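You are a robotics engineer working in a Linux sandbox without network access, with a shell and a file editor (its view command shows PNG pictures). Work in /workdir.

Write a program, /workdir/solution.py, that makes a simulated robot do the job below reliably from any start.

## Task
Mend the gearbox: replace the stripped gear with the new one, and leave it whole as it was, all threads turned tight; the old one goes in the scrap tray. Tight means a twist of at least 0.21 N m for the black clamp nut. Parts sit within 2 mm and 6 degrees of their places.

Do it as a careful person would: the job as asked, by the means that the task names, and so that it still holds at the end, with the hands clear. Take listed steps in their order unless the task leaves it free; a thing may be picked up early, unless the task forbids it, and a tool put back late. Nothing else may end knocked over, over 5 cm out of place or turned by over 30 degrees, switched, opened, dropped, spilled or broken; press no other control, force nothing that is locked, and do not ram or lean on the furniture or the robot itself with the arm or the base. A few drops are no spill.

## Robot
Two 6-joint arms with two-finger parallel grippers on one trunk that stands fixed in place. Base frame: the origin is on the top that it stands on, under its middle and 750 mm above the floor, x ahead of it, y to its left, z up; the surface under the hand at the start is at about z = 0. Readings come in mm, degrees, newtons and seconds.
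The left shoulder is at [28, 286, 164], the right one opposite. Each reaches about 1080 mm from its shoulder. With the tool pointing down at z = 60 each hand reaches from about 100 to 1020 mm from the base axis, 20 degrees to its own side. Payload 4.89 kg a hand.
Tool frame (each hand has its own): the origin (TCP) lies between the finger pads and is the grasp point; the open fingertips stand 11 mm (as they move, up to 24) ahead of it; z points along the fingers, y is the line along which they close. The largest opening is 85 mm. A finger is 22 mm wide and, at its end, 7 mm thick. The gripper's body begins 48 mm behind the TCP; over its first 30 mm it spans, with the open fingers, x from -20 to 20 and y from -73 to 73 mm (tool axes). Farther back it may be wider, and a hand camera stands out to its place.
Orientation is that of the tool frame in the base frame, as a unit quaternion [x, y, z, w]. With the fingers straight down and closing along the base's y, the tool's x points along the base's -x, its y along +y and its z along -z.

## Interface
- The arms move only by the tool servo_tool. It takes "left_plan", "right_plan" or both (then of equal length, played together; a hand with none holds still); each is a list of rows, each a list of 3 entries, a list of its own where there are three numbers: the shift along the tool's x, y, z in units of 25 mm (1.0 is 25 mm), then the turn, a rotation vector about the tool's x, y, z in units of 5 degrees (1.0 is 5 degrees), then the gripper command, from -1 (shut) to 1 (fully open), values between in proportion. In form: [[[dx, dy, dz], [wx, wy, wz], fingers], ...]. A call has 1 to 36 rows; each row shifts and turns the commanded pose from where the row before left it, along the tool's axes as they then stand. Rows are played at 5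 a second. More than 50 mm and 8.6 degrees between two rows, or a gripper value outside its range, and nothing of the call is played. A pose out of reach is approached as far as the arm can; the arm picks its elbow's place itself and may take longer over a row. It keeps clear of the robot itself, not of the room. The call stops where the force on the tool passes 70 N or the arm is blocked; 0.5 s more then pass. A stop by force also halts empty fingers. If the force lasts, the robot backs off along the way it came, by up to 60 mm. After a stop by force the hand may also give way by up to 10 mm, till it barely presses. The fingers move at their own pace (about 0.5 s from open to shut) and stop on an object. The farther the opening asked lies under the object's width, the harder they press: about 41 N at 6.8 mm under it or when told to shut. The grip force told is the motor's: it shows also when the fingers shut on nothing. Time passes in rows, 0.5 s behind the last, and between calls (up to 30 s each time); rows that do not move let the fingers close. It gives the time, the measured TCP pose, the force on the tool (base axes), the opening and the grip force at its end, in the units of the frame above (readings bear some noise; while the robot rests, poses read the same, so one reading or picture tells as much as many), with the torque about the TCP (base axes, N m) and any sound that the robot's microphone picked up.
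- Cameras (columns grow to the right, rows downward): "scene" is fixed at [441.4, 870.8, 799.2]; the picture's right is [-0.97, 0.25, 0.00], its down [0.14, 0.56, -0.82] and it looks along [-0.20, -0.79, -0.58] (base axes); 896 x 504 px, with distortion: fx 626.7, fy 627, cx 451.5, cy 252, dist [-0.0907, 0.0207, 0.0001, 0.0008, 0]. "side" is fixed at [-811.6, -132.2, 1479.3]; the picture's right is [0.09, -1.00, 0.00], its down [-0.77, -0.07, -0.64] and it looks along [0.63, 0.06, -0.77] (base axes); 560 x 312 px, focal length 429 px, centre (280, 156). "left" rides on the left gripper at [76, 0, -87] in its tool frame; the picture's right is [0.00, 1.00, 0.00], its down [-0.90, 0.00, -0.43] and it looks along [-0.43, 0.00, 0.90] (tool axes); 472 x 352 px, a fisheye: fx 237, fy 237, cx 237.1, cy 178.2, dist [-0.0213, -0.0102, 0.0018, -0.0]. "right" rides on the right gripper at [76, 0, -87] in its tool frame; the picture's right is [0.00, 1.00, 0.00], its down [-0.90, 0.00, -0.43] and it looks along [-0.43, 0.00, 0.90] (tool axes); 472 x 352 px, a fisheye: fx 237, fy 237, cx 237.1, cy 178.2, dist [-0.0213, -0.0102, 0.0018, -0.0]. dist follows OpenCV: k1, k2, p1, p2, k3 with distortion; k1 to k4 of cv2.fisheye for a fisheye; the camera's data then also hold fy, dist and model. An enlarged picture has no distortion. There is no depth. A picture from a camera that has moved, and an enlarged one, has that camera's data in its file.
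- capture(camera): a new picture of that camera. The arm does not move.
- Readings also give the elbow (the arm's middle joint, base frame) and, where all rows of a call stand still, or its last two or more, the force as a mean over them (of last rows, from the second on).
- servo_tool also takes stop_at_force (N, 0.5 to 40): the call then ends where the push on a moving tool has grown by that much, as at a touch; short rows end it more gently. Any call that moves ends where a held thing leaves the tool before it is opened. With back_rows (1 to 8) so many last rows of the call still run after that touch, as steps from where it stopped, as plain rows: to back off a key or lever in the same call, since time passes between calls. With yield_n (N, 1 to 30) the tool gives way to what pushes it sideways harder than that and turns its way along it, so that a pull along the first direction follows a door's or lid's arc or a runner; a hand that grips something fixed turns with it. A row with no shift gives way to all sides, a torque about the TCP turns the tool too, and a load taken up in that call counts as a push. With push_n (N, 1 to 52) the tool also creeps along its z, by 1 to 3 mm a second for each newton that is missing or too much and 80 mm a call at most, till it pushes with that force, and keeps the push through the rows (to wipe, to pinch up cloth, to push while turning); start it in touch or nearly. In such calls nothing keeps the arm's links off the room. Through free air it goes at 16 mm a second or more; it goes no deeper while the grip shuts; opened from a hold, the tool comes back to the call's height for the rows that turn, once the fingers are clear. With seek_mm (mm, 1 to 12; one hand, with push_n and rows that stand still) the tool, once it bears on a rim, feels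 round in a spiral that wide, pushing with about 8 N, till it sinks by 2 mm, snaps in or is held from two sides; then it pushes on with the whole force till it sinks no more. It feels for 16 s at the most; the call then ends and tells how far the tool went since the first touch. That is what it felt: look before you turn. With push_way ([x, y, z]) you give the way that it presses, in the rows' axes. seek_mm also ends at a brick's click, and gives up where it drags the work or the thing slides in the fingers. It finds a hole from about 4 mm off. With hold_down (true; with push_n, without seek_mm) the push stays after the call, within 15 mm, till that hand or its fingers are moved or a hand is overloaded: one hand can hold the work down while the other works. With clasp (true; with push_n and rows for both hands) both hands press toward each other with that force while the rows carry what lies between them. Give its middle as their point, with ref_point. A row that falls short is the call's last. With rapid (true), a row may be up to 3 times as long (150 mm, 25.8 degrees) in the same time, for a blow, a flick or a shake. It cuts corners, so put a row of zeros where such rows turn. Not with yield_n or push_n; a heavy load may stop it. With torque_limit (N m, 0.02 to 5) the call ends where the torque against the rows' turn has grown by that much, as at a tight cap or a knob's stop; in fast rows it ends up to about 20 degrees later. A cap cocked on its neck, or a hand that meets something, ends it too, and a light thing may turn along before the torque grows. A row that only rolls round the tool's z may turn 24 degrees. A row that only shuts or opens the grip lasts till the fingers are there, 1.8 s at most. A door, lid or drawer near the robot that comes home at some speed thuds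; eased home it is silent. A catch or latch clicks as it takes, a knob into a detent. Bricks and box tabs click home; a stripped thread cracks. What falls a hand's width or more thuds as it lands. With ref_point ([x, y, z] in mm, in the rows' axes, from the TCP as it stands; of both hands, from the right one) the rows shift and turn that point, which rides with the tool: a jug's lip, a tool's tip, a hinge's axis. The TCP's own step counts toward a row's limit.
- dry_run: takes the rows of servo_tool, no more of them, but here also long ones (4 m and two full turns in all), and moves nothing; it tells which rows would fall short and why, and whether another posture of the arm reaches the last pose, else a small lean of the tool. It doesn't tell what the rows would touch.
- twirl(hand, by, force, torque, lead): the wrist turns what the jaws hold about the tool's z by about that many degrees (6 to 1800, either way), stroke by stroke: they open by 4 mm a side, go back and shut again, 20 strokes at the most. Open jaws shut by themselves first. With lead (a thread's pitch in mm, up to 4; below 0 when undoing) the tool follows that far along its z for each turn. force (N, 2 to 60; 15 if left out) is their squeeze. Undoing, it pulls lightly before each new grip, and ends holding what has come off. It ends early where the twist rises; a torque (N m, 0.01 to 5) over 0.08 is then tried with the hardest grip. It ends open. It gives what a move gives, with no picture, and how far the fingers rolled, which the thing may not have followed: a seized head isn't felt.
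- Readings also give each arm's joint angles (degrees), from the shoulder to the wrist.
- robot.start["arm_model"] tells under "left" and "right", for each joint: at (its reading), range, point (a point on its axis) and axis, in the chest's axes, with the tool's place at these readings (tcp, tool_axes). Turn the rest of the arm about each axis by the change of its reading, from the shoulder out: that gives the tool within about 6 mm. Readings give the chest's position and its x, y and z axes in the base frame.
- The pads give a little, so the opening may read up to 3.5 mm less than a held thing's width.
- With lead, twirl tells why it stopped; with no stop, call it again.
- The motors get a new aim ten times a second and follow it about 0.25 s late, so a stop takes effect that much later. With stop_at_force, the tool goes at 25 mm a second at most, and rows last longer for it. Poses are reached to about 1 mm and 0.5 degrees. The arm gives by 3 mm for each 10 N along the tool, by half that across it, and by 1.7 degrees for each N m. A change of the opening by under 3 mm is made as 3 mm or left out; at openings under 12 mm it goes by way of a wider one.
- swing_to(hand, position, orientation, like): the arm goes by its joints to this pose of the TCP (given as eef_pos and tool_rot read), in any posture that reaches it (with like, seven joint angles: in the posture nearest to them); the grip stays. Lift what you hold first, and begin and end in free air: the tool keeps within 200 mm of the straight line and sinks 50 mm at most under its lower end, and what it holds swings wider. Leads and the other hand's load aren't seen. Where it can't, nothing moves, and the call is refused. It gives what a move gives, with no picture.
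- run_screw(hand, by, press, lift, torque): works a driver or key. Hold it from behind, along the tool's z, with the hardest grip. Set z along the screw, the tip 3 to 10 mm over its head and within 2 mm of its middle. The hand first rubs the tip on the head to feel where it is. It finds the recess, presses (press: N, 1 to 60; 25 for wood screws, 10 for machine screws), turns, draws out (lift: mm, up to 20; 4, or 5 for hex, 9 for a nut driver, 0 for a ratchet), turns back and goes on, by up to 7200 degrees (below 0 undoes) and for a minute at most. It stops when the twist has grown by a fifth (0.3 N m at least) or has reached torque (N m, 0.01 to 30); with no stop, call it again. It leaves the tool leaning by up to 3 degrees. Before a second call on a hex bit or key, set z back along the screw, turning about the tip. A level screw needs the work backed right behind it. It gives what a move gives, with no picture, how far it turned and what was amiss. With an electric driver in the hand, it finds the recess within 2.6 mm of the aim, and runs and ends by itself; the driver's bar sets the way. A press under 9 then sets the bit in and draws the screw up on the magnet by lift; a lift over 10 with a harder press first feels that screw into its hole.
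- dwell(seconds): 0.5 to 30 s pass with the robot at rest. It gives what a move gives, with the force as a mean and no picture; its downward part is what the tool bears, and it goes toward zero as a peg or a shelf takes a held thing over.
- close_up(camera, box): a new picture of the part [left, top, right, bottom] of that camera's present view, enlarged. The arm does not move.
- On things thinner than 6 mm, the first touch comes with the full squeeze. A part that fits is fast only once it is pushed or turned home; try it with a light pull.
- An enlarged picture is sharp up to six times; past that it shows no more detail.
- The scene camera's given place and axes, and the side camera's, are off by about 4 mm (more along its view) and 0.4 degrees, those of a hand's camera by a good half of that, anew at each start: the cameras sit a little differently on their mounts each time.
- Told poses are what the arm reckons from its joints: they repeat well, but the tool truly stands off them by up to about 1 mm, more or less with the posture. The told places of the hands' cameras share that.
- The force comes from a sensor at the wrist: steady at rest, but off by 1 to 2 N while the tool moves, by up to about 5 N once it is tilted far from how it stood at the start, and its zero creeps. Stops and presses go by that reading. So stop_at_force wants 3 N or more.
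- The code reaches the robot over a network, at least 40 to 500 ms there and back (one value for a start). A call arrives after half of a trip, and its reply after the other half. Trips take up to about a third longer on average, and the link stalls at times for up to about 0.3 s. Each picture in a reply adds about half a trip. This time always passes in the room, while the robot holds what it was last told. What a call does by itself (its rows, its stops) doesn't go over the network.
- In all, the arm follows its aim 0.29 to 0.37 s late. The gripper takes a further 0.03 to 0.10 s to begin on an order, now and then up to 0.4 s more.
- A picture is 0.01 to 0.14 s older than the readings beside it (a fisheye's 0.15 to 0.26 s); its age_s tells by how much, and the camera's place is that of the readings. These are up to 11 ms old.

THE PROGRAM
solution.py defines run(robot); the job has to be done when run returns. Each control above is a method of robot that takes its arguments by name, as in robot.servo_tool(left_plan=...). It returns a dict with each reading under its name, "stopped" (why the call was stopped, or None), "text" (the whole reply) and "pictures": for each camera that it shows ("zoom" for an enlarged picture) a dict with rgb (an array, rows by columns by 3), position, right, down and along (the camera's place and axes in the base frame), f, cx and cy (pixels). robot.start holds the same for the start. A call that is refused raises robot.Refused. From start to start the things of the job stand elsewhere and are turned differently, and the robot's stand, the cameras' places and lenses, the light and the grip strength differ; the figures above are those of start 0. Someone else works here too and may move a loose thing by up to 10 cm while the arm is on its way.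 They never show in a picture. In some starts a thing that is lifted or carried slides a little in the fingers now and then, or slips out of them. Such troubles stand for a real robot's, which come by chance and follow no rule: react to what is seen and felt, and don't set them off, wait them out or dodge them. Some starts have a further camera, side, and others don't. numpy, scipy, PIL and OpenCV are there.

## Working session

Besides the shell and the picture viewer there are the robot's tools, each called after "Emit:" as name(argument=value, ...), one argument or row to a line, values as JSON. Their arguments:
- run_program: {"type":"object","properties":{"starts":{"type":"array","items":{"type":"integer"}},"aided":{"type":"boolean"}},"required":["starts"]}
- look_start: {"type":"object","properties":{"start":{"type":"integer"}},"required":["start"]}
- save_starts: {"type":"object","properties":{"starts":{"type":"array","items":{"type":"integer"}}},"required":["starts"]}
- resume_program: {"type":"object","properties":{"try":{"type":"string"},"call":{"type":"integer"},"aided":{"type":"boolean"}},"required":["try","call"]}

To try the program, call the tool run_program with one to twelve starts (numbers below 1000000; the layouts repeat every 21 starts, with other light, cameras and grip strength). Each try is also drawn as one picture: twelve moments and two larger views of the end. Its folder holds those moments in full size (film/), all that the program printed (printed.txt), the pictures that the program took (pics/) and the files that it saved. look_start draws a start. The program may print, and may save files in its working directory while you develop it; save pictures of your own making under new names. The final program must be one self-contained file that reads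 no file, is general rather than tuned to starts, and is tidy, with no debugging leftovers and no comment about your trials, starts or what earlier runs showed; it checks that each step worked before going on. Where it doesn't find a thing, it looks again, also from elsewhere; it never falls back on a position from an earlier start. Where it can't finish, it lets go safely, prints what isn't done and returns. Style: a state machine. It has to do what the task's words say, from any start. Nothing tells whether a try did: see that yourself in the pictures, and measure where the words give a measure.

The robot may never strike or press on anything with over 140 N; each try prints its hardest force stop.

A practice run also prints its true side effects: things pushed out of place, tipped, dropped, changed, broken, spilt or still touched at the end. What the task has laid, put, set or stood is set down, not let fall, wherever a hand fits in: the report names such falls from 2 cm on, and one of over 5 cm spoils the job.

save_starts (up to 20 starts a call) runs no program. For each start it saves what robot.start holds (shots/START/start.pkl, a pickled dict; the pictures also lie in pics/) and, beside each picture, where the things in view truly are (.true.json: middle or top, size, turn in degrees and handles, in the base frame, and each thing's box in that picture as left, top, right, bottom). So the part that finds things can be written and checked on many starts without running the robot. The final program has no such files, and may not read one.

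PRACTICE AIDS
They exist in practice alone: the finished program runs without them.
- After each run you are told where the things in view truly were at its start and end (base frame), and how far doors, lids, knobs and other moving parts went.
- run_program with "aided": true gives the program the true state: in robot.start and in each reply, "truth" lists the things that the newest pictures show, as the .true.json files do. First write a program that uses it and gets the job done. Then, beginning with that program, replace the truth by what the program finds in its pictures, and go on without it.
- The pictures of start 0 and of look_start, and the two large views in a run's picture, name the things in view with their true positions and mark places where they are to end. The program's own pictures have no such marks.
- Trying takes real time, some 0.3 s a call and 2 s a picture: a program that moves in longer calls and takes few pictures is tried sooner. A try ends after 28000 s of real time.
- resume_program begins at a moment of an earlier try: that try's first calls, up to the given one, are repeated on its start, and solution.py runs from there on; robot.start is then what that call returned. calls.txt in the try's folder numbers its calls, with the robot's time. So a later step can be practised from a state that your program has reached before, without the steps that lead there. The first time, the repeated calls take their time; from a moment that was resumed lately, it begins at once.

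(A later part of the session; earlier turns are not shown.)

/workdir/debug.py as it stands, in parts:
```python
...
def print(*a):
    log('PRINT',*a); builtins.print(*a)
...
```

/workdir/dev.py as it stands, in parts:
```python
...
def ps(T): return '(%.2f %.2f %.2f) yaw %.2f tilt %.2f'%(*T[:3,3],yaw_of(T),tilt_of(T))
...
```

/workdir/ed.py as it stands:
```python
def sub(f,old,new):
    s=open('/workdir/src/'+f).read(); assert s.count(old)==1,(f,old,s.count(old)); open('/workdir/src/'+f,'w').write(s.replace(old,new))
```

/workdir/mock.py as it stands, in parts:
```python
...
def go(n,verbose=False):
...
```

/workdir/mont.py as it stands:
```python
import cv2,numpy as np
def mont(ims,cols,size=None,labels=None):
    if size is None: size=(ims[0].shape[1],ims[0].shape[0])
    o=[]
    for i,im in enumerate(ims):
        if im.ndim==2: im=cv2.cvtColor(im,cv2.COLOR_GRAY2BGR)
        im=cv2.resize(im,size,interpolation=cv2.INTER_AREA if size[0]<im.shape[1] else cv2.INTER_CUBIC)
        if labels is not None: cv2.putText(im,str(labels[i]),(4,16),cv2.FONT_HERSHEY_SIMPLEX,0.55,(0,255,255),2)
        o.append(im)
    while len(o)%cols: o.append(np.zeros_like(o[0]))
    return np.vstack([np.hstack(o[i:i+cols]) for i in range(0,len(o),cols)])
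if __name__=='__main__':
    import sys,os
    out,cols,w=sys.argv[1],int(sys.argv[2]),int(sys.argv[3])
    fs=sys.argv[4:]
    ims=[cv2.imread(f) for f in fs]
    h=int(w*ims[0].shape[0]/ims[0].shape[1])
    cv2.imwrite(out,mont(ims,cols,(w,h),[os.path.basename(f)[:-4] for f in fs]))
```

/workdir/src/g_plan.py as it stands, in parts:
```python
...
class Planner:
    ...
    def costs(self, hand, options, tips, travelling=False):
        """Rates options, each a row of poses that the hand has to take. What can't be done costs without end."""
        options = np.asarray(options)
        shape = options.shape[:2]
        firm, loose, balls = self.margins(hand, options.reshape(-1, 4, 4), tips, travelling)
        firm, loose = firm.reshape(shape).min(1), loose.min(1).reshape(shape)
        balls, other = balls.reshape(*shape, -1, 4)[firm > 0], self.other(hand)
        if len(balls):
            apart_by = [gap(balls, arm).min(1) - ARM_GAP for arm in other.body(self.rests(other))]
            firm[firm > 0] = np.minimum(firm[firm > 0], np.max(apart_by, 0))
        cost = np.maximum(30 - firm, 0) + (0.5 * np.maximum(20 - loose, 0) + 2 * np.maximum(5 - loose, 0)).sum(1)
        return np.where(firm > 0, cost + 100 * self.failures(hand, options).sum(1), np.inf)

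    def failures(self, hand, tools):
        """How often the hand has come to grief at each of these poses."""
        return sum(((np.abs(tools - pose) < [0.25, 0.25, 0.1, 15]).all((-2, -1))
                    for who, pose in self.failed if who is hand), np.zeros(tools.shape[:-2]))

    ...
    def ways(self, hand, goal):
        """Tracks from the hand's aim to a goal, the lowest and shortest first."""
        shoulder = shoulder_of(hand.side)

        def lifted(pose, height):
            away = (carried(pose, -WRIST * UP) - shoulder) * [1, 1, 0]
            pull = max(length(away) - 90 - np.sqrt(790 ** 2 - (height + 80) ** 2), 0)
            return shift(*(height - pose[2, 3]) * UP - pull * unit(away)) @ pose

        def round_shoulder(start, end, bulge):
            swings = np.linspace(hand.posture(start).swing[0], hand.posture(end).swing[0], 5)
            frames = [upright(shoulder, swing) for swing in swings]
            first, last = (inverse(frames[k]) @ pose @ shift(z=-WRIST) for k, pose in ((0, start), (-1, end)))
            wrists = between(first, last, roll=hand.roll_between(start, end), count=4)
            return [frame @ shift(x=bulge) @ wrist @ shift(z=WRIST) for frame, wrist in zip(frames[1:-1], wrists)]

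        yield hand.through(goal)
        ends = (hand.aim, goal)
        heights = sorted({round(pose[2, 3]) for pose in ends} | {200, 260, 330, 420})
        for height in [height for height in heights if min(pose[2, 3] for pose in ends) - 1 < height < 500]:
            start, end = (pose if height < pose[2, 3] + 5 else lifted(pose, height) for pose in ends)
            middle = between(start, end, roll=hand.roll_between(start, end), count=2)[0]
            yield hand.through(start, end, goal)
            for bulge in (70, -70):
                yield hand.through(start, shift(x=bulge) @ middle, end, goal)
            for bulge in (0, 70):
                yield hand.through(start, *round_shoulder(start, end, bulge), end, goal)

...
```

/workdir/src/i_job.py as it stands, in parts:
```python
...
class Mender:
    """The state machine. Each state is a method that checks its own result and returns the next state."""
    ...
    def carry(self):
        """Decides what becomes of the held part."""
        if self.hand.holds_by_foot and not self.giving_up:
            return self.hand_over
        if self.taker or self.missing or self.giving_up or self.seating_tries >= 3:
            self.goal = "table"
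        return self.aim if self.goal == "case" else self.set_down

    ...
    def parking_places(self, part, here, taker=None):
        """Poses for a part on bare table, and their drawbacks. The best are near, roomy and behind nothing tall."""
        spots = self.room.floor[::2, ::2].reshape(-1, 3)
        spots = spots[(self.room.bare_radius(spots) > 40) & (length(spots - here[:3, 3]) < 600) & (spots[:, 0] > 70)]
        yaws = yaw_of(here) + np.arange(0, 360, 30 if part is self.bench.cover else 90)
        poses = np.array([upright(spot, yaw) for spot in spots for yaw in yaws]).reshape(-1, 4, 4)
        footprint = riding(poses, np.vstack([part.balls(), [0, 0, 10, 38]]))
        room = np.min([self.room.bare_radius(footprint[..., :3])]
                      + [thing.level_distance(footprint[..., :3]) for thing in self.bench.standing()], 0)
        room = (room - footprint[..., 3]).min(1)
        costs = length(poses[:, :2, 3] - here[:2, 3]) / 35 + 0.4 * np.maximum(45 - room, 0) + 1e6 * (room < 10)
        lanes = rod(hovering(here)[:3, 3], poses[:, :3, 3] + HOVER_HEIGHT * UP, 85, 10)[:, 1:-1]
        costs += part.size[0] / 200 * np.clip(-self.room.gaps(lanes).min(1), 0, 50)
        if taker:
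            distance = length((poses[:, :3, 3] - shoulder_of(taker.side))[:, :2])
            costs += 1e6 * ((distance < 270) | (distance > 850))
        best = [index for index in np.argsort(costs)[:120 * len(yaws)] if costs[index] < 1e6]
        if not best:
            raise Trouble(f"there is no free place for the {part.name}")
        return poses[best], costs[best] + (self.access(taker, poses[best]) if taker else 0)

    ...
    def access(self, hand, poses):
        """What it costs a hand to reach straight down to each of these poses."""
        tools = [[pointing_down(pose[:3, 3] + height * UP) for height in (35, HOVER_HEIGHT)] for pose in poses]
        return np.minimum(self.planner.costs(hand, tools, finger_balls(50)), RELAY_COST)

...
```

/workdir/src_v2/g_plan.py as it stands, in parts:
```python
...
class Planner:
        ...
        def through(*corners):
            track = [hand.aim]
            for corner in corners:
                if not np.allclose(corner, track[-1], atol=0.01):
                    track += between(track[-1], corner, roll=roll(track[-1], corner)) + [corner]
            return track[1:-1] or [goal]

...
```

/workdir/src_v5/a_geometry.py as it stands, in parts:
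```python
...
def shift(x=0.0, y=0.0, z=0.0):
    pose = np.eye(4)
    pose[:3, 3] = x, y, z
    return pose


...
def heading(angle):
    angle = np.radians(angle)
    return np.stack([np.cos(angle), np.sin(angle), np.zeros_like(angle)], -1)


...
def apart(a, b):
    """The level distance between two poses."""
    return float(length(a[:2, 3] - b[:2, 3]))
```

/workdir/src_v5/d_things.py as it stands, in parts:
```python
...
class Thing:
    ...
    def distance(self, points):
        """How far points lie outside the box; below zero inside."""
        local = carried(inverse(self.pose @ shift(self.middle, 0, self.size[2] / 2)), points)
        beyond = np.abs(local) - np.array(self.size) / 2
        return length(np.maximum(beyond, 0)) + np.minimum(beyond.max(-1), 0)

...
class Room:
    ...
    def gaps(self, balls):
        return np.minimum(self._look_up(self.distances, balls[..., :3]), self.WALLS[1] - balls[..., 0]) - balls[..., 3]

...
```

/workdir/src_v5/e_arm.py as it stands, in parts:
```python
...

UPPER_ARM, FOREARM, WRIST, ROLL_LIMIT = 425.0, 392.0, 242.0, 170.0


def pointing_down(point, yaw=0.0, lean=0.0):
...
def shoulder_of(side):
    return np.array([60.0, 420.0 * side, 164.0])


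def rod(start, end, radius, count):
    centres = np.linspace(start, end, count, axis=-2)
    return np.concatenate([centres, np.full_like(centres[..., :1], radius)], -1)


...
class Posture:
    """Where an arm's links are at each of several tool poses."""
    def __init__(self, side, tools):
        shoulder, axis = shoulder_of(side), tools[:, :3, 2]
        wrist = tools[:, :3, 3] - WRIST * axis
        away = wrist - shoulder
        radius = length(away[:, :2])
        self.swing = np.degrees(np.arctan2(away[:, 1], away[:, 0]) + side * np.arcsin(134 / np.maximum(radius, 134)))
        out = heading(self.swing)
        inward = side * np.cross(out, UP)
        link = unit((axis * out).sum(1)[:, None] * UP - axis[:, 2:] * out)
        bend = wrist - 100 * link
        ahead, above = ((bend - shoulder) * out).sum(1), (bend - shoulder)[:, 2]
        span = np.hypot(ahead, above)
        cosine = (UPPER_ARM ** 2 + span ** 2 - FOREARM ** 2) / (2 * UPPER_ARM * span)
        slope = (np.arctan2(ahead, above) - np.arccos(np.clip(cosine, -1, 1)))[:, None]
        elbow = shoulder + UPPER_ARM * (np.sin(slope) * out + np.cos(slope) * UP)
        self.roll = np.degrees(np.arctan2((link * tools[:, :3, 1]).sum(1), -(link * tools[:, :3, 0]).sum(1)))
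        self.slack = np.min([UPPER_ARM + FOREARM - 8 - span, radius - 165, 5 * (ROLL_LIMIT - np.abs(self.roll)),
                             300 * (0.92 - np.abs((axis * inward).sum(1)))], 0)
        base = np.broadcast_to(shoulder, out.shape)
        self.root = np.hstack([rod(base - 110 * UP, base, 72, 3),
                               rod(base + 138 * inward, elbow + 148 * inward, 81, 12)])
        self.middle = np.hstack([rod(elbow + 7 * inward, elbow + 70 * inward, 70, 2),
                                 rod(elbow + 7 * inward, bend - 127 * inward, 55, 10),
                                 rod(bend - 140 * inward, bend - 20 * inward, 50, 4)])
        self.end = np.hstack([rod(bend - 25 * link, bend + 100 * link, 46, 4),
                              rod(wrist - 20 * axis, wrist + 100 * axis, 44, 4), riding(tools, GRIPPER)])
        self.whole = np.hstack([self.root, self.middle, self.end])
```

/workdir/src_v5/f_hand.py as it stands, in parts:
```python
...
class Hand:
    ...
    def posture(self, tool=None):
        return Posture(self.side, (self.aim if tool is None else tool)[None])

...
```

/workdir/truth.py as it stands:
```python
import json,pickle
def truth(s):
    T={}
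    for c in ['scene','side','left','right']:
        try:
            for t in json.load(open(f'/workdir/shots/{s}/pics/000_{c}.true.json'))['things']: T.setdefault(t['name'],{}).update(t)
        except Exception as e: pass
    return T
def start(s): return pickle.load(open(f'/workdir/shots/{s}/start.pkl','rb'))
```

```bash
cd /workdir && cat src/a_geometry.py && cat src/f_hand.py
```

```text
"""Mends the gearbox: takes it apart, swaps the stripped gear for the new one and builds it up again.

Lengths are in mm and angles in degrees. Poses are 4 x 4 matrices in the base frame unless their name says
otherwise; a part's own frame has its origin where its axis meets its underside.
"""
import copy
import itertools
from dataclasses import dataclass

import cv2
import numpy as np
from scipy import fft, ndimage
from scipy.spatial.transform import Rotation

UP = np.array([0.0, 0.0, 1.0])


# ---------------------------------------------------------------------------------------------- geometry

def shift(x=0.0, y=0.0, z=0.0):
    pose = np.eye(4)
    pose[:3, 3] = x, y, z
    return pose


def turn(x=0.0, y=0.0, z=0.0):
    pose = np.eye(4)
    pose[:3, :3] = cv2.Rodrigues(np.radians(np.array([x, y, z], float)))[0]
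    return pose


def tipping(start, end):
    """The least turn that takes one direction to another."""
    across = np.cross(start, end) + [1e-8, 0, 0]
    return turn(*unit(across) * np.degrees(np.arctan2(length(across), start @ end)))


def upright(point, yaw=0.0):
    return shift(*point) @ turn(z=yaw)


def inverse(pose):
    return np.linalg.inv(pose)


def carried(pose, points):
    return np.asarray(points, float) @ pose[:3, :3].T + pose[:3, 3]


def turn_of(pose):
    return Rotation.from_matrix(pose[:3, :3]).as_rotvec(degrees=True)


def bearing(vector):
    return float(np.degrees(np.arctan2(vector[1], vector[0])))


def heading(angle):
    angle = np.radians(angle)
    return np.stack([np.cos(angle), np.sin(angle), np.zeros_like(angle)], -1)


def yaw_of(pose):
    return bearing(pose[:3, 0])


def tilt_of(pose):
    return float(np.degrees(np.arccos(np.clip(pose[2, 2], -1, 1))))


def wrap(angle, period=360.0):
    return (angle + period / 2) % period - period / 2


def length(vector):
    return np.linalg.norm(vector, axis=-1)


def unit(vector):
    return vector / np.maximum(length(vector), 1e-9)[..., None]


def apart(a, b):
    """The level distance between two poses."""
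    return float(length(a[:2, 3] - b[:2, 3]))


# ---------------------------------------------------------------------------------------------- hands

WIDE_OPEN, SHUT = 85.0, 0.0
PINCH = 18.0  # how far ahead of the TCP the pads bear on a held part


class Trouble(Exception):
    """A step did not go as planned."""


class Missing(Trouble):
    """A thing is not where it was thought to be."""

    def __init__(self, thing):
        super().__init__(f"the {thing.name} is not where it was expected")
        self.thing = thing


def between(start, goal, pace=45.0, roll=0.0, count=None):
    """Poses a row apart from start to goal. Of the ways round the tool's axis it takes the one nearest to roll."""
    tilt = turn_of(tipping(start[:3, 2], goal[:3, 2]))
    twist = roll + wrap(yaw_of(inverse(turn(*tilt) @ start) @ goal) - roll)
    way = goal[:3, 3] - start[:3, 3]
    count = count or int(max(length(way) / pace, np.hypot(length(tilt), twist) / 8.3)) + 1
    facing_only = shift(*-start[:3, 3]) @ start
    return [shift(*start[:3, 3] + share * way) @ turn(*share * tilt) @ facing_only @ turn(z=share * twist)
            for share in np.arange(1, count + 1) / count]


def subdivided(start, track, pace):
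    return [pose for before, after in zip([start, *track], track) for pose in between(before, after, pace)]


def raised(pose, by):
    return shift(z=by) @ pose


def finger_balls(opening):
    return np.vstack([rod([0, side * (opening / 2 + 12), -40], [0, side * opening / 2, fingertip(opening) - 11], 11, 4)
                      for side in (1, -1)])


def finger_room(tool, width, points):
    """How far points stay from fingers that come down on something this wide."""
    x, y, z = carried(inverse(tool), points).T
    behind = fingertip(width) - z
    return np.max([np.abs(x) - 11, np.abs(y) - width / 2 - 14 - 0.3 * behind, -behind], 0).min()


class Hand:
    """One arm with its gripper and camera. `aim` is the commanded pose of the tool and `tool` the measured one."""

    def __init__(self, robot, name):
        self.robot, self.name, self.side = robot, name, 1 if name == "left" else -1
        self.read(robot.start)
        self.aim, self.spread = self.tool, min(self.opening, WIDE_OPEN)
        self.load = self.hold = None
        self.mount_error, self.calibrated = np.eye(4), False
        self.lens = self.view_of(robot.start["pictures"][name])

    def read(self, reply):
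        self.tool = shift(*reply[f"{self.name}_eef_pos"])
        self.tool[:3, :3] = Rotation.from_quat(reply[f"{self.name}_tool_rot"]).as_matrix()
        self.opening = reply[f"{self.name}_opening"]
        self.force = np.array(reply[f"{self.name}_wrist_force"])
        self.twist = reply[f"{self.name}_wrist_torque"][2]

    @property
    def holds_by_foot(self):
        return self.hold[2, 2] > 0

    def posture(self, tool=None):
        return Posture(self.side, (self.aim if tool is None else tool)[None])

    def roll_between(self, start, end):
        return (self.posture(end).roll - self.posture(start).roll)[0]

    def through(self, *corners):
        """A track from the aim that rests for a row at each corner, and does not roll the wrist past its end."""
        track = [self.aim]
        for corner in corners:
            if not np.allclose(corner, track[-1], atol=0.01):
                track += between(track[-1], corner, roll=self.roll_between(track[-1], corner)) + [corner]
        return track[1:-1] or [corners[-1]]

    def rows(self, track):
        steps = [inverse(before) @ after for before, after in zip([self.aim, *track], track)]
        fingers = min(self.spread / WIDE_OPEN * 2 - 1, 1.0)
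        return {f"{self.name}_plan": [[np.round(step[:3, 3] / 25, 6).tolist(), np.round(turn_of(step) / 5, 6).tolist(),
                                       fingers] for step in steps]}

    def can_follow(self, track):
        sparse = track[::-(len(track) // 36 + 1)][::-1]
        return "fall short" not in self.robot.dry_run(**self.rows(sparse))["text"]

    def follow(self, track, **options):
        """Plays a track of poses, one to a row. Tells whether the call was stopped on the way."""
        for first in range(0, len(track), 36):
            start, rows = self.aim, track[first:first + 36]
            reply = self.robot.servo_tool(**self.rows(rows), **options)
            self.read(reply)
            stopped = reply["stopped"]
            self.aim = self.tool if stopped or "push_n" in options else rows[-1]
            if stopped and "row's line" in stopped:
                self.aim = min(subdivided(start, rows, 0.2), key=lambda pose: length(pose[:3, 3] - self.tool[:3, 3]))
            if self.load and self.spread == SHUT and self.opening < 3:
                self.lose_load(start)
            if stopped:
                return True
        return False

    def retrace(self, track):
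        """Goes a few rows back along a track on which it was stopped."""
        nearest = np.argmin([length((pose - self.aim)[:3, 3]) + length(turn_of(inverse(pose) @ self.aim))
                             for pose in track])
        self.follow(track[max(nearest - 3, 0):max(nearest, 1)][::-1])

    def lose_load(self, start):
        """Notes that the held part has fallen, a little way back from where the hand has stopped."""
        part, back = self.load, (start - self.tool)[:3, 3]
        point = (self.tool @ self.hold)[:3, 3] + unit(back) * min(length(back) / 2, 50)
        part.pose, part.place, self.load = shift(*point[:2]), "lost", None
        raise Trouble(f"the {part.name} slipped out of the fingers")

    def grip(self, part, width):
        """Shuts the fingers on a part; opens them again if what they close on is not as wide as it should be."""
        self.set_fingers(SHUT)
        if abs(self.opening - width) > 3:
            self.set_fingers(max(self.opening, width) + 12)
            return False
        self.load, self.hold = part, inverse(self.tool) @ part.pose
        self.hold[1, 3] = 0
        return True

    def let_go(self):
        self.set_fingers(self.opening + 12)
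        self.load = None

    def go(self, track):
        if self.follow(track + track[-1:]):
            raise Trouble(f"the {self.name} arm was stopped on its way")

    def move(self, goal, pace=45.0):
        self.go(between(self.aim, goal, pace))

    def feel(self, goal, force, pace=2.0):
        """Moves until something resists; tells whether it did."""
        return self.follow(between(self.aim, goal, pace) + [goal], stop_at_force=force)

    def press(self, track, force, **options):
        self.follow(track, push_n=force, push_way=np.round(-self.aim[2, :3], 4).tolist(), **options)

    def roll(self, angle, advance=0.0, **options):
        count = int(abs(angle) / 23.5) + 1
        shares = np.arange(1, count + 1) / count
        return self.follow([self.aim @ upright(share * advance * UP, share * angle) for share in shares], **options)

    def draw_up(self, height):
        """Rises gently to a height; where something catches, eases off and wiggles. Tells whether it got there."""
        for wiggle in (2, -4, 4, -2):
            if self.aim[2, 3] > height - 1 or not self.feel(raised(self.aim, height - self.aim[2, 3]), 5, 5):
                return True
            for _ in range(5):
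                if self.force[2] < -4.5:
                    self.move(raised(self.aim, -2))
            self.roll(wiggle)
        return False

    def set_fingers(self, spread):
        self.spread = spread
        self.follow([self.aim])

    def settle(self, goal, within=(0.25, 0.25, 1.0)):
        """Brings the tool in free air closer to a nearby goal than the arm's least step, by small detours."""
        for _ in range(5):
            off, turned = self.tool[:3, 3] - self.aim[:3, 3], turn_of(inverse(self.aim) @ self.tool)
            self.aim = shift(*off - off.clip(-0.3, 0.3)) @ self.aim @ turn(*turned - turned.clip(-0.2, 0.2))
            miss = self.tool[:3, 3] - goal[:3, 3]
            wide = np.abs(miss) > within
            if not wide.any() and length(turn_of(inverse(goal) @ self.tool)) < 0.5:
                return
            self.go(between(self.aim, shift(*-2 * np.sign(miss) * wide) @ goal) + [goal])

    def tips(self):
        """The fingers and their load, as balls in the tool frame."""
        if not self.load:
            return finger_balls(self.spread)
        return np.vstack([finger_balls(self.opening), riding(self.hold[None], self.load.balls())[0]])

    def body(self, tools=None):
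        """The whole arm as balls, at its aim or at each of several tool poses."""
        tools = self.aim[None] if tools is None else tools
        return np.hstack([Posture(self.side, tools).whole, riding(tools, self.tips())])

    def view_of(self, picture):
        view = View(picture, self.mount_error, self.tool, self.opening)
        view.screens = self.load.screens(self.tool @ self.hold) if self.load else []
        return view

    def look(self):
        return self.view_of(self.robot.capture(camera=self.name)["pictures"][self.name])

    def look_at(self, point, half):
        """An enlarged picture of what lies within `half` of a point."""
        local = carried(inverse(self.lens.told) @ self.lens.tool @ inverse(self.tool), point)
        size = np.array(self.lens.rgb.shape[1::-1])
        reach = int(np.clip(self.lens.data["f"] * np.arctan(half / length(local)), 30, size[1] / 2))
        centre = np.clip(self.lens.pixels(local), reach, size - reach).astype(int)
        box = np.concatenate([centre - reach, centre + reach]).tolist()
        return self.view_of(self.robot.close_up(camera=self.name, box=box)["pictures"]["zoom"])
```

```bash
cd /workdir && python3 - <<'E'
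from ed import sub
sub('e_arm.py','''UPPER_ARM, FOREARM, WRIST, ROLL_LIMIT = 425.0, 392.0, 242.0, 170.0
''','''UPPER_ARM, FOREARM, WRIST, ROLL_LIMIT = 425.0, 392.0, 242.0, 170.0
HOUSING_OFFSET, HOUSING_RADIUS = 138.0, 81.0
''')
sub('e_arm.py','''rod(base + 138 * inward, elbow + 148 * inward, 81, 12)])''','''rod(base + HOUSING_OFFSET * inward, elbow + 148 * inward, HOUSING_RADIUS, 12)])''')
sub('g_plan.py','''        firm, loose = firm.reshape(shape).min(1), loose.min(1).reshape(shape)
''','''        firm, loose = firm.reshape(shape).min(1) * self.swings_to(hand, options[:, 0]), loose.min(1).reshape(shape)
''')
sub('g_plan.py','''    def failures(self, hand, tools):''','''    def swings_to(self, hand, tools):
        """Tells for each pose whether the shoulder's housing gets there without sweeping through something."""
        swings = np.linspace(hand.posture().swing, Posture(hand.side, tools).swing, 16)
        housing = shoulder_of(hand.side) + HOUSING_OFFSET * heading(swings - 90 * hand.side)
        distances = [thing.distance(housing) for thing in self.things()]
        return np.all([distance.min(0) > np.minimum(distance[0] - 1, HOUSING_RADIUS) for distance in distances], 0)

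    def failures(self, hand, tools):''')
sub('i_job.py','''        if self.taker or self.missing or self.giving_up or self.seating_tries >= 3:''','''        if self.taker or self.missing or self.giving_up or self.seating_tries >= 3 or self.setbacks >= 5:''')
E
./mockall.sh
```

```text
 1 13 OK t484 n218 cpu60 -190.0 24 22 50 68 9 cla:l>(450,-20) cov:l>(530,-20) out:l>(350,-60) str:l>(230,40) str:r15>s new:l>c out:l>c cov:l>c cla:l>c H324
 1 12 OK t584 n310 cpu40 -330.0 75 23 84 24 11 cla:r>(270,-60) cov:r15>(270,100) out:r15>(270,220) str:r>(290,-140) str:l45>s new:l30>(290,-140) new:r15>c out:r15>c cov:r15>c cla:r>c H121
 1 11 OK t554 n302 cpu44 -190.0 14 22 83 50 22 cla:l>(370,240) cov:l>(230,-40) out:l>(250,-220) str:l>s new:r>(390,340) new:l15>c out:l>c cov:l>c cla:l>c H123
 1 10 OK t500 n221 cpu52 -190.0 23 22 50 78 15 cla:l>(250,-160) cov:l>(530,20) out:l>(370,-40) str:l>(530,200) str:r15>s new:l>c out:l>c cov:l>c cla:l>c H314
 1 17 OK t392 n170 cpu25 -110.0 9 240 121 149 15 cla:l>(490,20) cov:l>(550,-80) out:l>(570,80) str:l15>s new:r15>c out:l>c cov:l>c cla:l>c H165
 1 0 OK t476 n232 cpu46 -190.0 45 28 154 27 15 cla:r>(270,80) cov:l>(250,-160) out:l>(290,-20) str:l15>s new:r>c out:l>c cov:l>c cla:r>c H123
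 1 9 OK t466 n222 cpu37 -190.0 27 33 77 37 15 cla:r>(270,360) cov:l>(270,-60) out:l>(390,300) str:l>s new:r>c out:l>c cov:l>c cla:r>c H123
 1 1 OK t439 n176 cpu32 -190.0 27 45 69 41 15 cla:r>(390,-240) cov:r>(390,-320) out:l>(190,-140) str:l15>s new:r>c out:l>c cov:r>c cla:r>c H483
 1 2 OK t412 n172 cpu35 -190.0 33 36 78 54 15 cla:r>(390,-300) cov:r>(250,380) out:r>(310,-120) str:l>s new:r>c out:r>c cov:r>c cla:r>c H123
 1 3 OK t455 n224 cpu34 -190.0 20 31 97 48 15 cla:l>(250,-220) cov:l>(270,-20) out:l>(410,280) str:l>s new:r15>c out:l>c cov:l>c cla:l>c H123
 1 4 OK t464 n218 cpu39 -190.0 20 25 108 20 15 cla:r>(270,140) cov:r>(290,-100) out:r>(190,180) str:l>s new:r>c out:r>c cov:l>c cla:r>c H123
 1 5 OK t424 n176 cpu40 -190.0 35 36 119 25 15 cla:r>(350,300) cov:l>(390,180) out:l>(530,320) str:l>s new:r>c out:l>c cov:l>c cla:r>c H123
 1 6 OK t468 n229 cpu30 -190.0 32 29 101 40 15 cla:r>(290,400) cov:l>(410,260) out:l>(250,-120) str:l>s new:r>c out:l>c cov:l>c cla:r>c H123
 1 7 OK t436 n185 cpu38 -190.0 46 37 97 75 15 cla:l>(390,240) cov:l>(290,0) out:l>(470,340) str:l15>s new:r>(330,120) new:l>c out:l>c cov:l>c cla:l>c H123
 1 8 OK t462 n200 cpu42 -190.0 48 23 107 63 15 cla:l>(370,180) cov:l>(230,20) out:l>(470,300) str:l>s new:r>(310,120) new:l>c out:l>c cov:l>c cla:l>c H123
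 1 14 OK t441 n211 cpu41 -190.0 29 47 104 68 15 cla:r>(270,160) cov:r>(330,-140) out:r>(330,-20) str:l>s new:r>c out:r>c cov:r>c cla:r>c H123
 1 15 OK t463 n212 cpu49 -190.0 19 45 114 23 0 cla:r>(490,-280) cov:r15>(410,-260) out:l>(230,60) str:l>s new:r15>c out:l>c cov:r15>c cla:r>c H299
 1 16 OK t423 n174 cpu34 -190.0 19 42 92 65 15 cla:r>(290,180) cov:r>(290,-100) out:l>(410,300) str:l15>s new:r>c out:l>c cov:l>c cla:r>c H123
 1 18 OK t471 n218 cpu40 -190.0 38 31 118 67 6 cla:r>(430,-260) cov:r>(310,-80) out:r>(550,-300) str:l>s new:r>c out:r>c cov:l>c cla:r>c H123
 1 19 OK t431 n178 cpu28 -190.0 26 28 96 60 15 cla:r>(270,380) cov:l>(290,-120) out:l>(310,140) str:l>s new:r>c out:l>c cov:l>c cla:r>c H123
 1 20 OK t446 n192 cpu36 -190.0 37 41 80 68 15 cla:r>(530,-280) cov:r>(390,-280) out:l>(190,-140) str:l>s new:r>c out:l>c cov:r>c cla:r>c H301
```

```bash
cd /workdir && cat lays.py && python3 lays.py 1 20 15 13 10 18
```

```text
from dev import *
cv2.imwrite('v/a.jpg',mont([cv2.imread('v/lay%d.png'%n) for n in range(21)],3,None,[str(n) for n in range(21)]))
```

View /workdir/v/a.jpg

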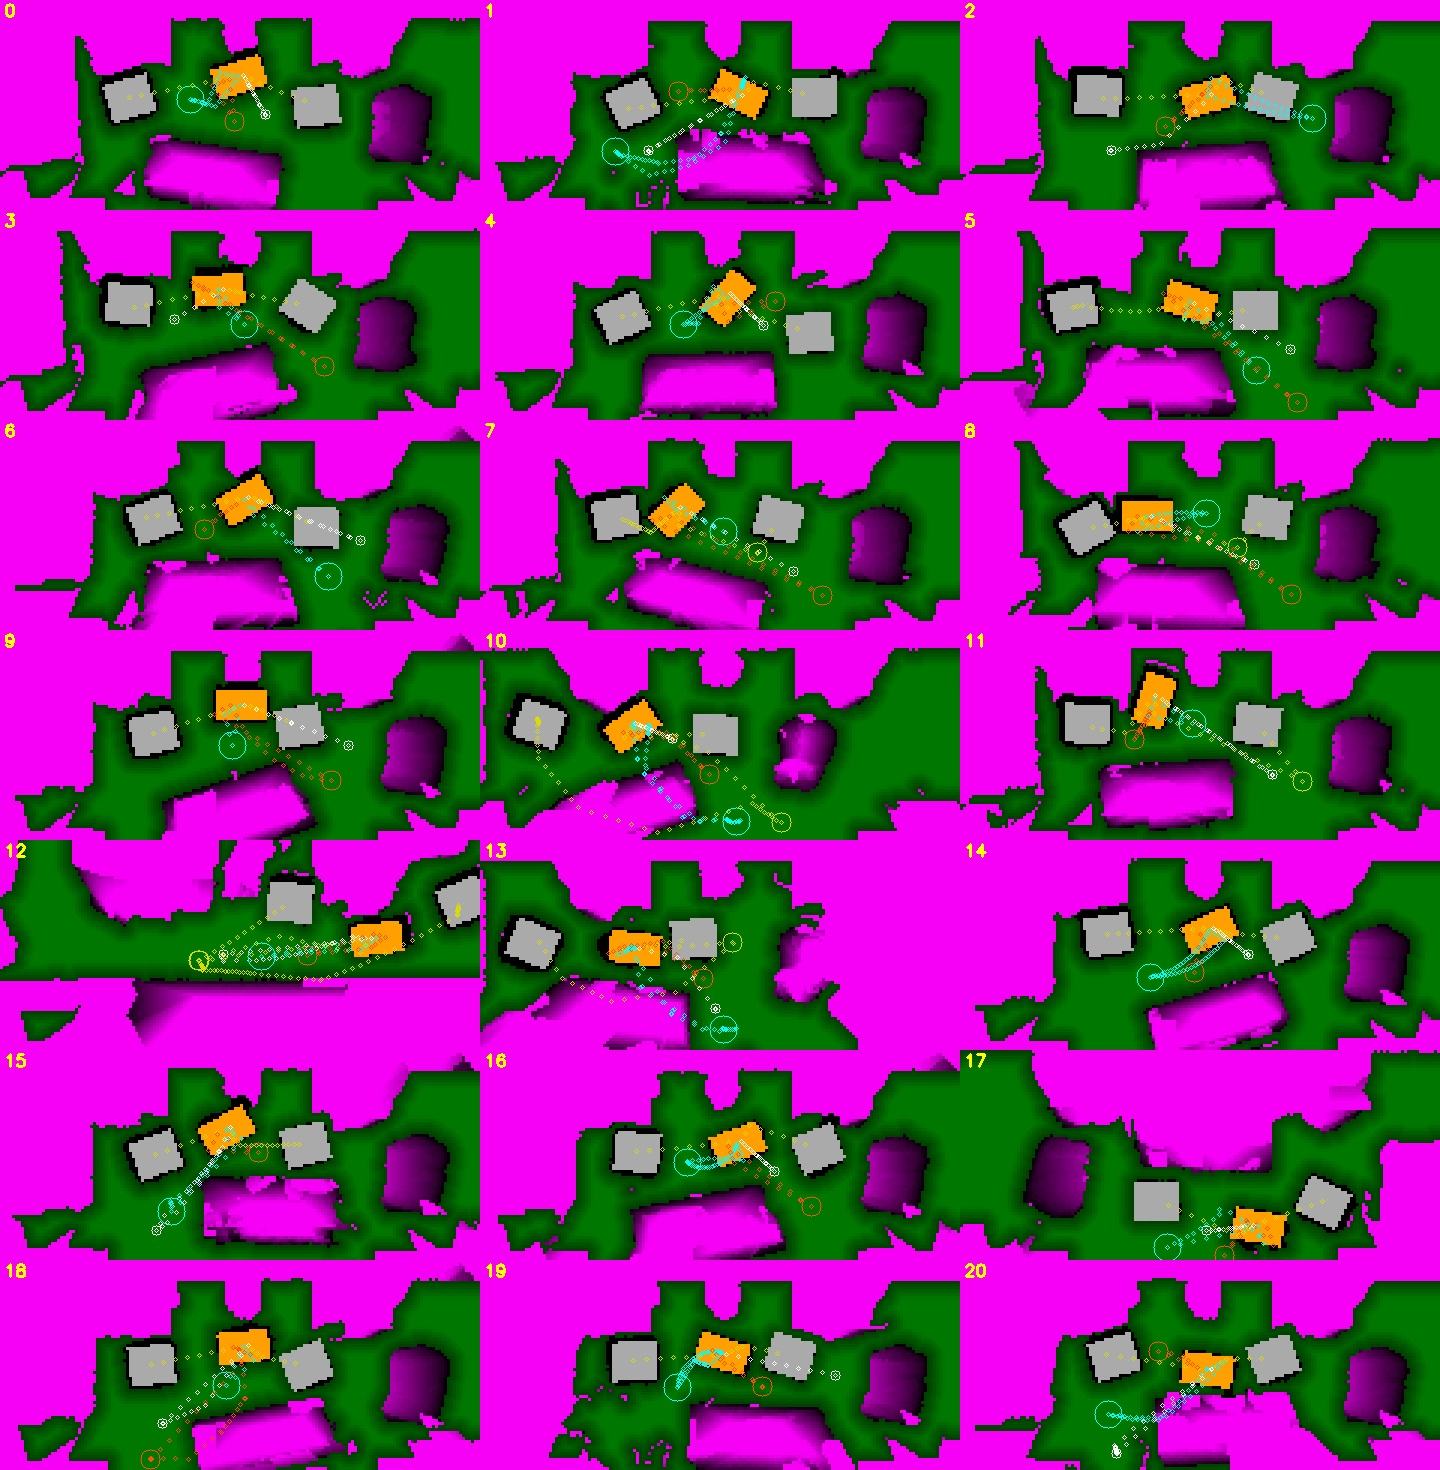

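```bash
cd /workdir && python3 - <<'E'
from ed import sub
sub('g_plan.py','''            for bulge in (70, -70):
                yield hand.through(start, shift(x=bulge) @ middle, end, goal)
''','''            for aside in ([70, 0], 0.6 * to_corner, to_corner):
                yield hand.through(start, shift(*aside) @ middle, end, goal)
''')
sub('g_plan.py','''        ends = (hand.aim, goal)
''','''        ends, half = (hand.aim, goal), (goal - hand.aim)[:2, 3] / 2
        to_corner = np.sign(half[0]) * half * [-1, 1]
''')
E
export OMP_NUM_THREADS=1 OPENBLAS_NUM_THREADS=1; (python3 mock.py 1 20 15 > /tmp/a.txt 2>&1 & python3 mock.py 13 10 > /tmp/b.txt 2>&1; wait; cat /tmp/a.txt /tmp/b.txt)
```

```text
1 OK t440 n175 cpu37 -190.0 27 32 69 41 15 cla:r>(390,-240) cov:r>(390,-320) out:l>(190,-140) str:l15>s new:r>c out:l>c cov:r>c cla:r>c H483
20 OK t447 n192 cpu39 -190.0 37 22 80 68 15 cla:r>(530,-280) cov:r>(390,-280) out:l>(190,-140) str:l>s new:r>c out:l>c cov:r>c cla:r>c H301
15 OK t464 n212 cpu49 -190.0 19 23 114 23 0 cla:r>(490,-280) cov:r15>(410,-260) out:l>(230,60) str:l>s new:r15>c out:l>c cov:r15>c cla:r>c H299
13 OK t477 n218 cpu45 -190.0 24 26 50 68 15 cla:l>(450,-20) cov:l>(530,-20) out:l>(350,-60) str:l>(230,40) str:r15>s new:l>c out:l>c cov:l>c cla:l>c H123
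10 OK t486 n221 cpu45 -190.0 25 26 50 78 15 cla:l>(250,-160) cov:l>(530,20) out:l>(370,-40) str:l>(530,200) str:r15>s new:l>c out:l>c cov:l>c cla:l>c H123
```

```bash
cd /workdir && cat > t37.py <<'E'
import mock
from mock import *
import dev
_pp=Mender.plan
def plan(self,hands):
    if self.part is self.bench.cover and len(hands)>1:
        part=self.part
        places,c=self.parking_places(part,part.pose)
        for hand in hands:
            a=self.access(hand,places)
            seen=[]
            for i in np.argsort(c+a):
                if all(apart(places[i],p)>60 for p in seen):
                    seen.append(places[i]); print(hand.name,ps(places[i]),'cost %.1f access %.1f'%(c[i],a[i]))
                if len(seen)>7: break
        sys.exit()
    return _pp(self,hands)
Mender.plan=plan
go(int(sys.argv[1]))
E
export OMP_NUM_THREADS=1 OPENBLAS_NUM_THREADS=1; (python3 t37.py 1 > /tmp/a.txt 2>&1 & python3 t37.py 20 > /tmp/b.txt 2>&1; wait; python3 t37.py 15 > /tmp/c.txt; for f in a b c; do cat /tmp/$f.txt; echo; done)
```

```text
left (190.00 -140.00 0.00) yaw -146.00 tilt 0.00 cost 17.5 access 7.4
left (390.00 380.00 0.00) yaw -146.00 tilt 0.00 cost 63.7 access 5.5
left (450.00 420.00 0.00) yaw -116.00 tilt 0.00 cost 65.9 access 6.0
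left (130.00 -160.00 0.00) yaw -56.00 tilt 0.00 cost 13.1 access 75.8
left (250.00 -120.00 0.00) yaw 4.00 tilt 0.00 cost 14.5 access 92.6
left (370.00 -400.00 0.00) yaw 154.00 tilt 0.00 cost 23.0 access 99.0
left (390.00 -340.00 0.00) yaw 94.00 tilt 0.00 cost 23.5 access 126.3
left (130.00 -80.00 0.00) yaw 154.00 tilt 0.00 cost 22.6 access 139.0
right (390.00 -320.00 0.00) yaw 94.00 tilt 0.00 cost 26.5 access 9.8
right (130.00 -140.00 0.00) yaw 4.00 tilt 0.00 cost 9.9 access 150.0
right (410.00 -400.00 0.00) yaw 124.00 tilt 0.00 cost 26.7 access 133.3
right (210.00 -120.00 0.00) yaw 4.00 tilt 0.00 cost 10.6 access 150.0
right (90.00 160.00 0.00) yaw 4.00 tilt 0.00 cost 14.3 access 150.0
right (330.00 -420.00 0.00) yaw -146.00 tilt 0.00 cost 24.0 access 150.0
right (470.00 -460.00 0.00) yaw -26.00 tilt 0.00 cost 26.5 access 150.0
right (110.00 -80.00 0.00) yaw 154.00 tilt 0.00 cost 28.9 access 150.0

left (170.00 -140.00 0.00) yaw 22.00 tilt 0.00 cost 15.5 access 28.9
left (390.00 400.00 0.00) yaw -8.00 tilt 0.00 cost 61.4 access 13.0
left (290.00 -420.00 0.00) yaw -158.00 tilt 0.00 cost 25.5 access 70.3
left (350.00 -380.00 0.00) yaw 142.00 tilt 0.00 cost 22.8 access 84.4
left (110.00 -160.00 0.00) yaw -68.00 tilt 0.00 cost 15.8 access 122.1
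left (410.00 -360.00 0.00) yaw -98.00 tilt 0.00 cost 18.6 access 120.4
left (130.00 -80.00 0.00) yaw 22.00 tilt 0.00 cost 16.7 access 136.1
left (90.00 140.00 0.00) yaw -8.00 tilt 0.00 cost 15.8 access 150.0
right (390.00 -280.00 0.00) yaw 112.00 tilt 0.00 cost 17.9 access 5.0
right (370.00 -220.00 0.00) yaw 82.00 tilt 0.00 cost 31.0 access 8.1
right (450.00 -260.00 0.00) yaw -8.00 tilt 0.00 cost 47.7 access 5.0
right (430.00 -340.00 0.00) yaw -68.00 tilt 0.00 cost 21.9 access 56.2
right (130.00 100.00 0.00) yaw -68.00 tilt 0.00 cost 16.3 access 119.4
right (370.00 -360.00 0.00) yaw -98.00 tilt 0.00 cost 19.0 access 129.0
right (490.00 -360.00 0.00) yaw 82.00 tilt 0.00 cost 37.4 access 115.1
right (110.00 -100.00 0.00) yaw 52.00 tilt 0.00 cost 11.7 access 150.0

left (350.00 -400.00 0.00) yaw -150.00 tilt 0.00 cost 23.8 access 43.5
left (410.00 400.00 0.00) yaw 0.00 tilt 0.00 cost 68.2 access 16.8
left (410.00 -360.00 0.00) yaw 150.00 tilt 0.00 cost 15.2 access 104.9
left (570.00 -260.00 0.00) yaw -90.00 tilt 0.00 cost 48.4 access 71.8
left (370.00 -220.00 0.00) yaw 120.00 tilt 0.00 cost 20.9 access 113.1
left (410.00 -280.00 0.00) yaw 90.00 tilt 0.00 cost 20.3 access 118.2
left (610.00 -120.00 0.00) yaw 60.00 tilt 0.00 cost 55.1 access 86.0
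left (470.00 -400.00 0.00) yaw -30.00 tilt 0.00 cost 13.8 access 150.0
right (390.00 -240.00 0.00) yaw -150.00 tilt 0.00 cost 19.4 access 5.0
right (410.00 -300.00 0.00) yaw 90.00 tilt 0.00 cost 20.8 access 7.8
right (570.00 -340.00 0.00) yaw 30.00 tilt 0.00 cost 24.8 access 8.7
right (570.00 -260.00 0.00) yaw -90.00 tilt 0.00 cost 48.4 access 2.5
right (570.00 -180.00 0.00) yaw -150.00 tilt 0.00 cost 56.2 access 1.6
right (510.00 -200.00 0.00) yaw 0.00 tilt 0.00 cost 60.6 access 2.5
right (390.00 -360.00 0.00) yaw 150.00 tilt 0.00 cost 21.7 access 93.4
right (470.00 -360.00 0.00) yaw 180.00 tilt 0.00 cost 23.1 access 108.4
```

```bash
cd /workdir && python3 - <<'E'
from ed import sub
sub('i_job.py','part.size[0] / 200 * np.clip(-self.room.gaps(lanes).min(1), 0, 50)','part.size[0] / 120 * np.clip(-self.room.gaps(lanes).min(1), 0, 30)')
E
./mockall.sh
```

```text
 1 13 OK t477 n218 cpu49 -190.0 24 26 50 68 15 cla:l>(450,-20) cov:l>(530,-20) out:l>(350,-60) str:l>(230,40) str:r15>s new:l>c out:l>c cov:l>c cla:l>c H123
 1 12 OK t578 n309 cpu42 -330.0 75 23 84 24 15 cla:r>(270,-60) cov:r15>(270,100) out:r15>(270,220) str:r>(290,-140) str:l45>s new:l30>(290,-140) new:r15>c out:r15>c cov:r15>c cla:r>c H121
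 1 11 OK t554 n302 cpu49 -190.0 14 22 83 50 22 cla:l>(370,240) cov:l>(230,-40) out:l>(250,-220) str:l>s new:r>(390,340) new:l15>c out:l>c cov:l>c cla:l>c H123
 1 10 OK t491 n221 cpu49 -190.0 25 26 50 78 15 cla:l>(250,-160) cov:l>(530,20) out:l>(410,-20) str:l>(530,200) str:r15>s new:l>c out:l>c cov:l>c cla:l>c H123
 1 17 OK t398 n170 cpu30 -110.0 9 240 121 149 15 cla:l>(490,20) cov:l>(550,-80) out:l>(570,80) str:l15>s new:r15>c out:l>c cov:l>c cla:l>c H298
 1 0 OK t476 n232 cpu43 -190.0 45 28 154 27 15 cla:r>(270,80) cov:l>(250,-160) out:l>(290,-20) str:l15>s new:r>c out:l>c cov:l>c cla:r>c H123
 1 9 OK t467 n222 cpu45 -190.0 27 31 77 37 15 cla:r>(270,360) cov:l>(270,-60) out:l>(390,300) str:l>s new:r>c out:l>c cov:l>c cla:r>c H123
 1 1 OK t440 n175 cpu36 -190.0 27 32 69 41 15 cla:r>(390,-240) cov:r>(390,-320) out:l>(190,-140) str:l15>s new:r>c out:l>c cov:r>c cla:r>c H483
 1 2 OK t413 n172 cpu41 -190.0 33 23 78 54 15 cla:r>(390,-300) cov:r>(250,380) out:r>(310,-120) str:l>s new:r>c out:r>c cov:r>c cla:r>c H123
 1 3 OK t454 n224 cpu37 -190.0 34 38 97 48 15 cla:l>(270,20) cov:l>(250,-220) out:l>(410,280) str:l>s new:r15>c out:l>c cov:l>c cla:l>c H123
 1 4 OK t464 n218 cpu37 -190.0 20 26 108 20 15 cla:r>(270,140) cov:r>(290,-100) out:r>(190,180) str:l>s new:r>c out:r>c cov:l>c cla:r>c H123
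 1 5 OK t426 n176 cpu51 -190.0 35 31 119 25 15 cla:r>(350,300) cov:l>(390,180) out:l>(530,320) str:l>s new:r>c out:l>c cov:l>c cla:r>c H171
 1 6 OK t469 n229 cpu32 -190.0 32 23 101 40 15 cla:r>(290,400) cov:l>(410,260) out:l>(250,-120) str:l>s new:r>c out:l>c cov:l>c cla:r>c H123
 1 7 OK t444 n190 cpu39 -190.0 51 37 97 75 15 cla:l>(390,240) cov:l>(290,0) out:l>(450,340) str:l15>s new:r>(330,120) new:l>c out:l>c cov:l>c cla:l>c H123
 1 8 OK t465 n200 cpu46 -190.0 48 23 107 63 15 cla:l>(370,180) cov:l>(230,20) out:l>(450,300) str:l>s new:r>(310,120) new:l>c out:l>c cov:l>c cla:l>c H123
 1 14 OK t442 n211 cpu45 -190.0 29 27 104 68 15 cla:r>(270,160) cov:r>(330,-140) out:r>(330,-20) str:l>s new:r>c out:r>c cov:r>c cla:r>c H123
 1 15 OK t444 n207 cpu49 -190.0 26 23 117 23 15 cla:r>(230,80) cov:r15>(470,-300) out:r15>(350,-200) str:l>s new:r15>c out:r15>c cov:r15>c cla:r>c H392
 1 16 OK t424 n174 cpu38 -190.0 19 22 92 65 15 cla:r>(290,180) cov:r>(290,-100) out:l>(410,300) str:l15>s new:r>c out:l>c cov:l>c cla:r>c H123
 1 18 OK t468 n218 cpu42 -190.0 45 31 118 67 15 cla:r>(430,-260) cov:r>(310,-80) out:r>(530,-300) str:l>s new:r>c out:r>c cov:l>c cla:r>c H123
 1 19 OK t431 n178 cpu34 -190.0 26 27 96 60 15 cla:r>(270,380) cov:l>(290,-120) out:l>(310,140) str:l>s new:r>c out:l>c cov:l>c cla:r>c H123
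 1 20 OK t449 n194 cpu42 -190.0 37 22 80 68 15 cla:r>(550,-300) cov:r>(390,-280) out:l>(190,-140) str:l>s new:r>c out:l>c cov:r>c cla:r>c H301
```

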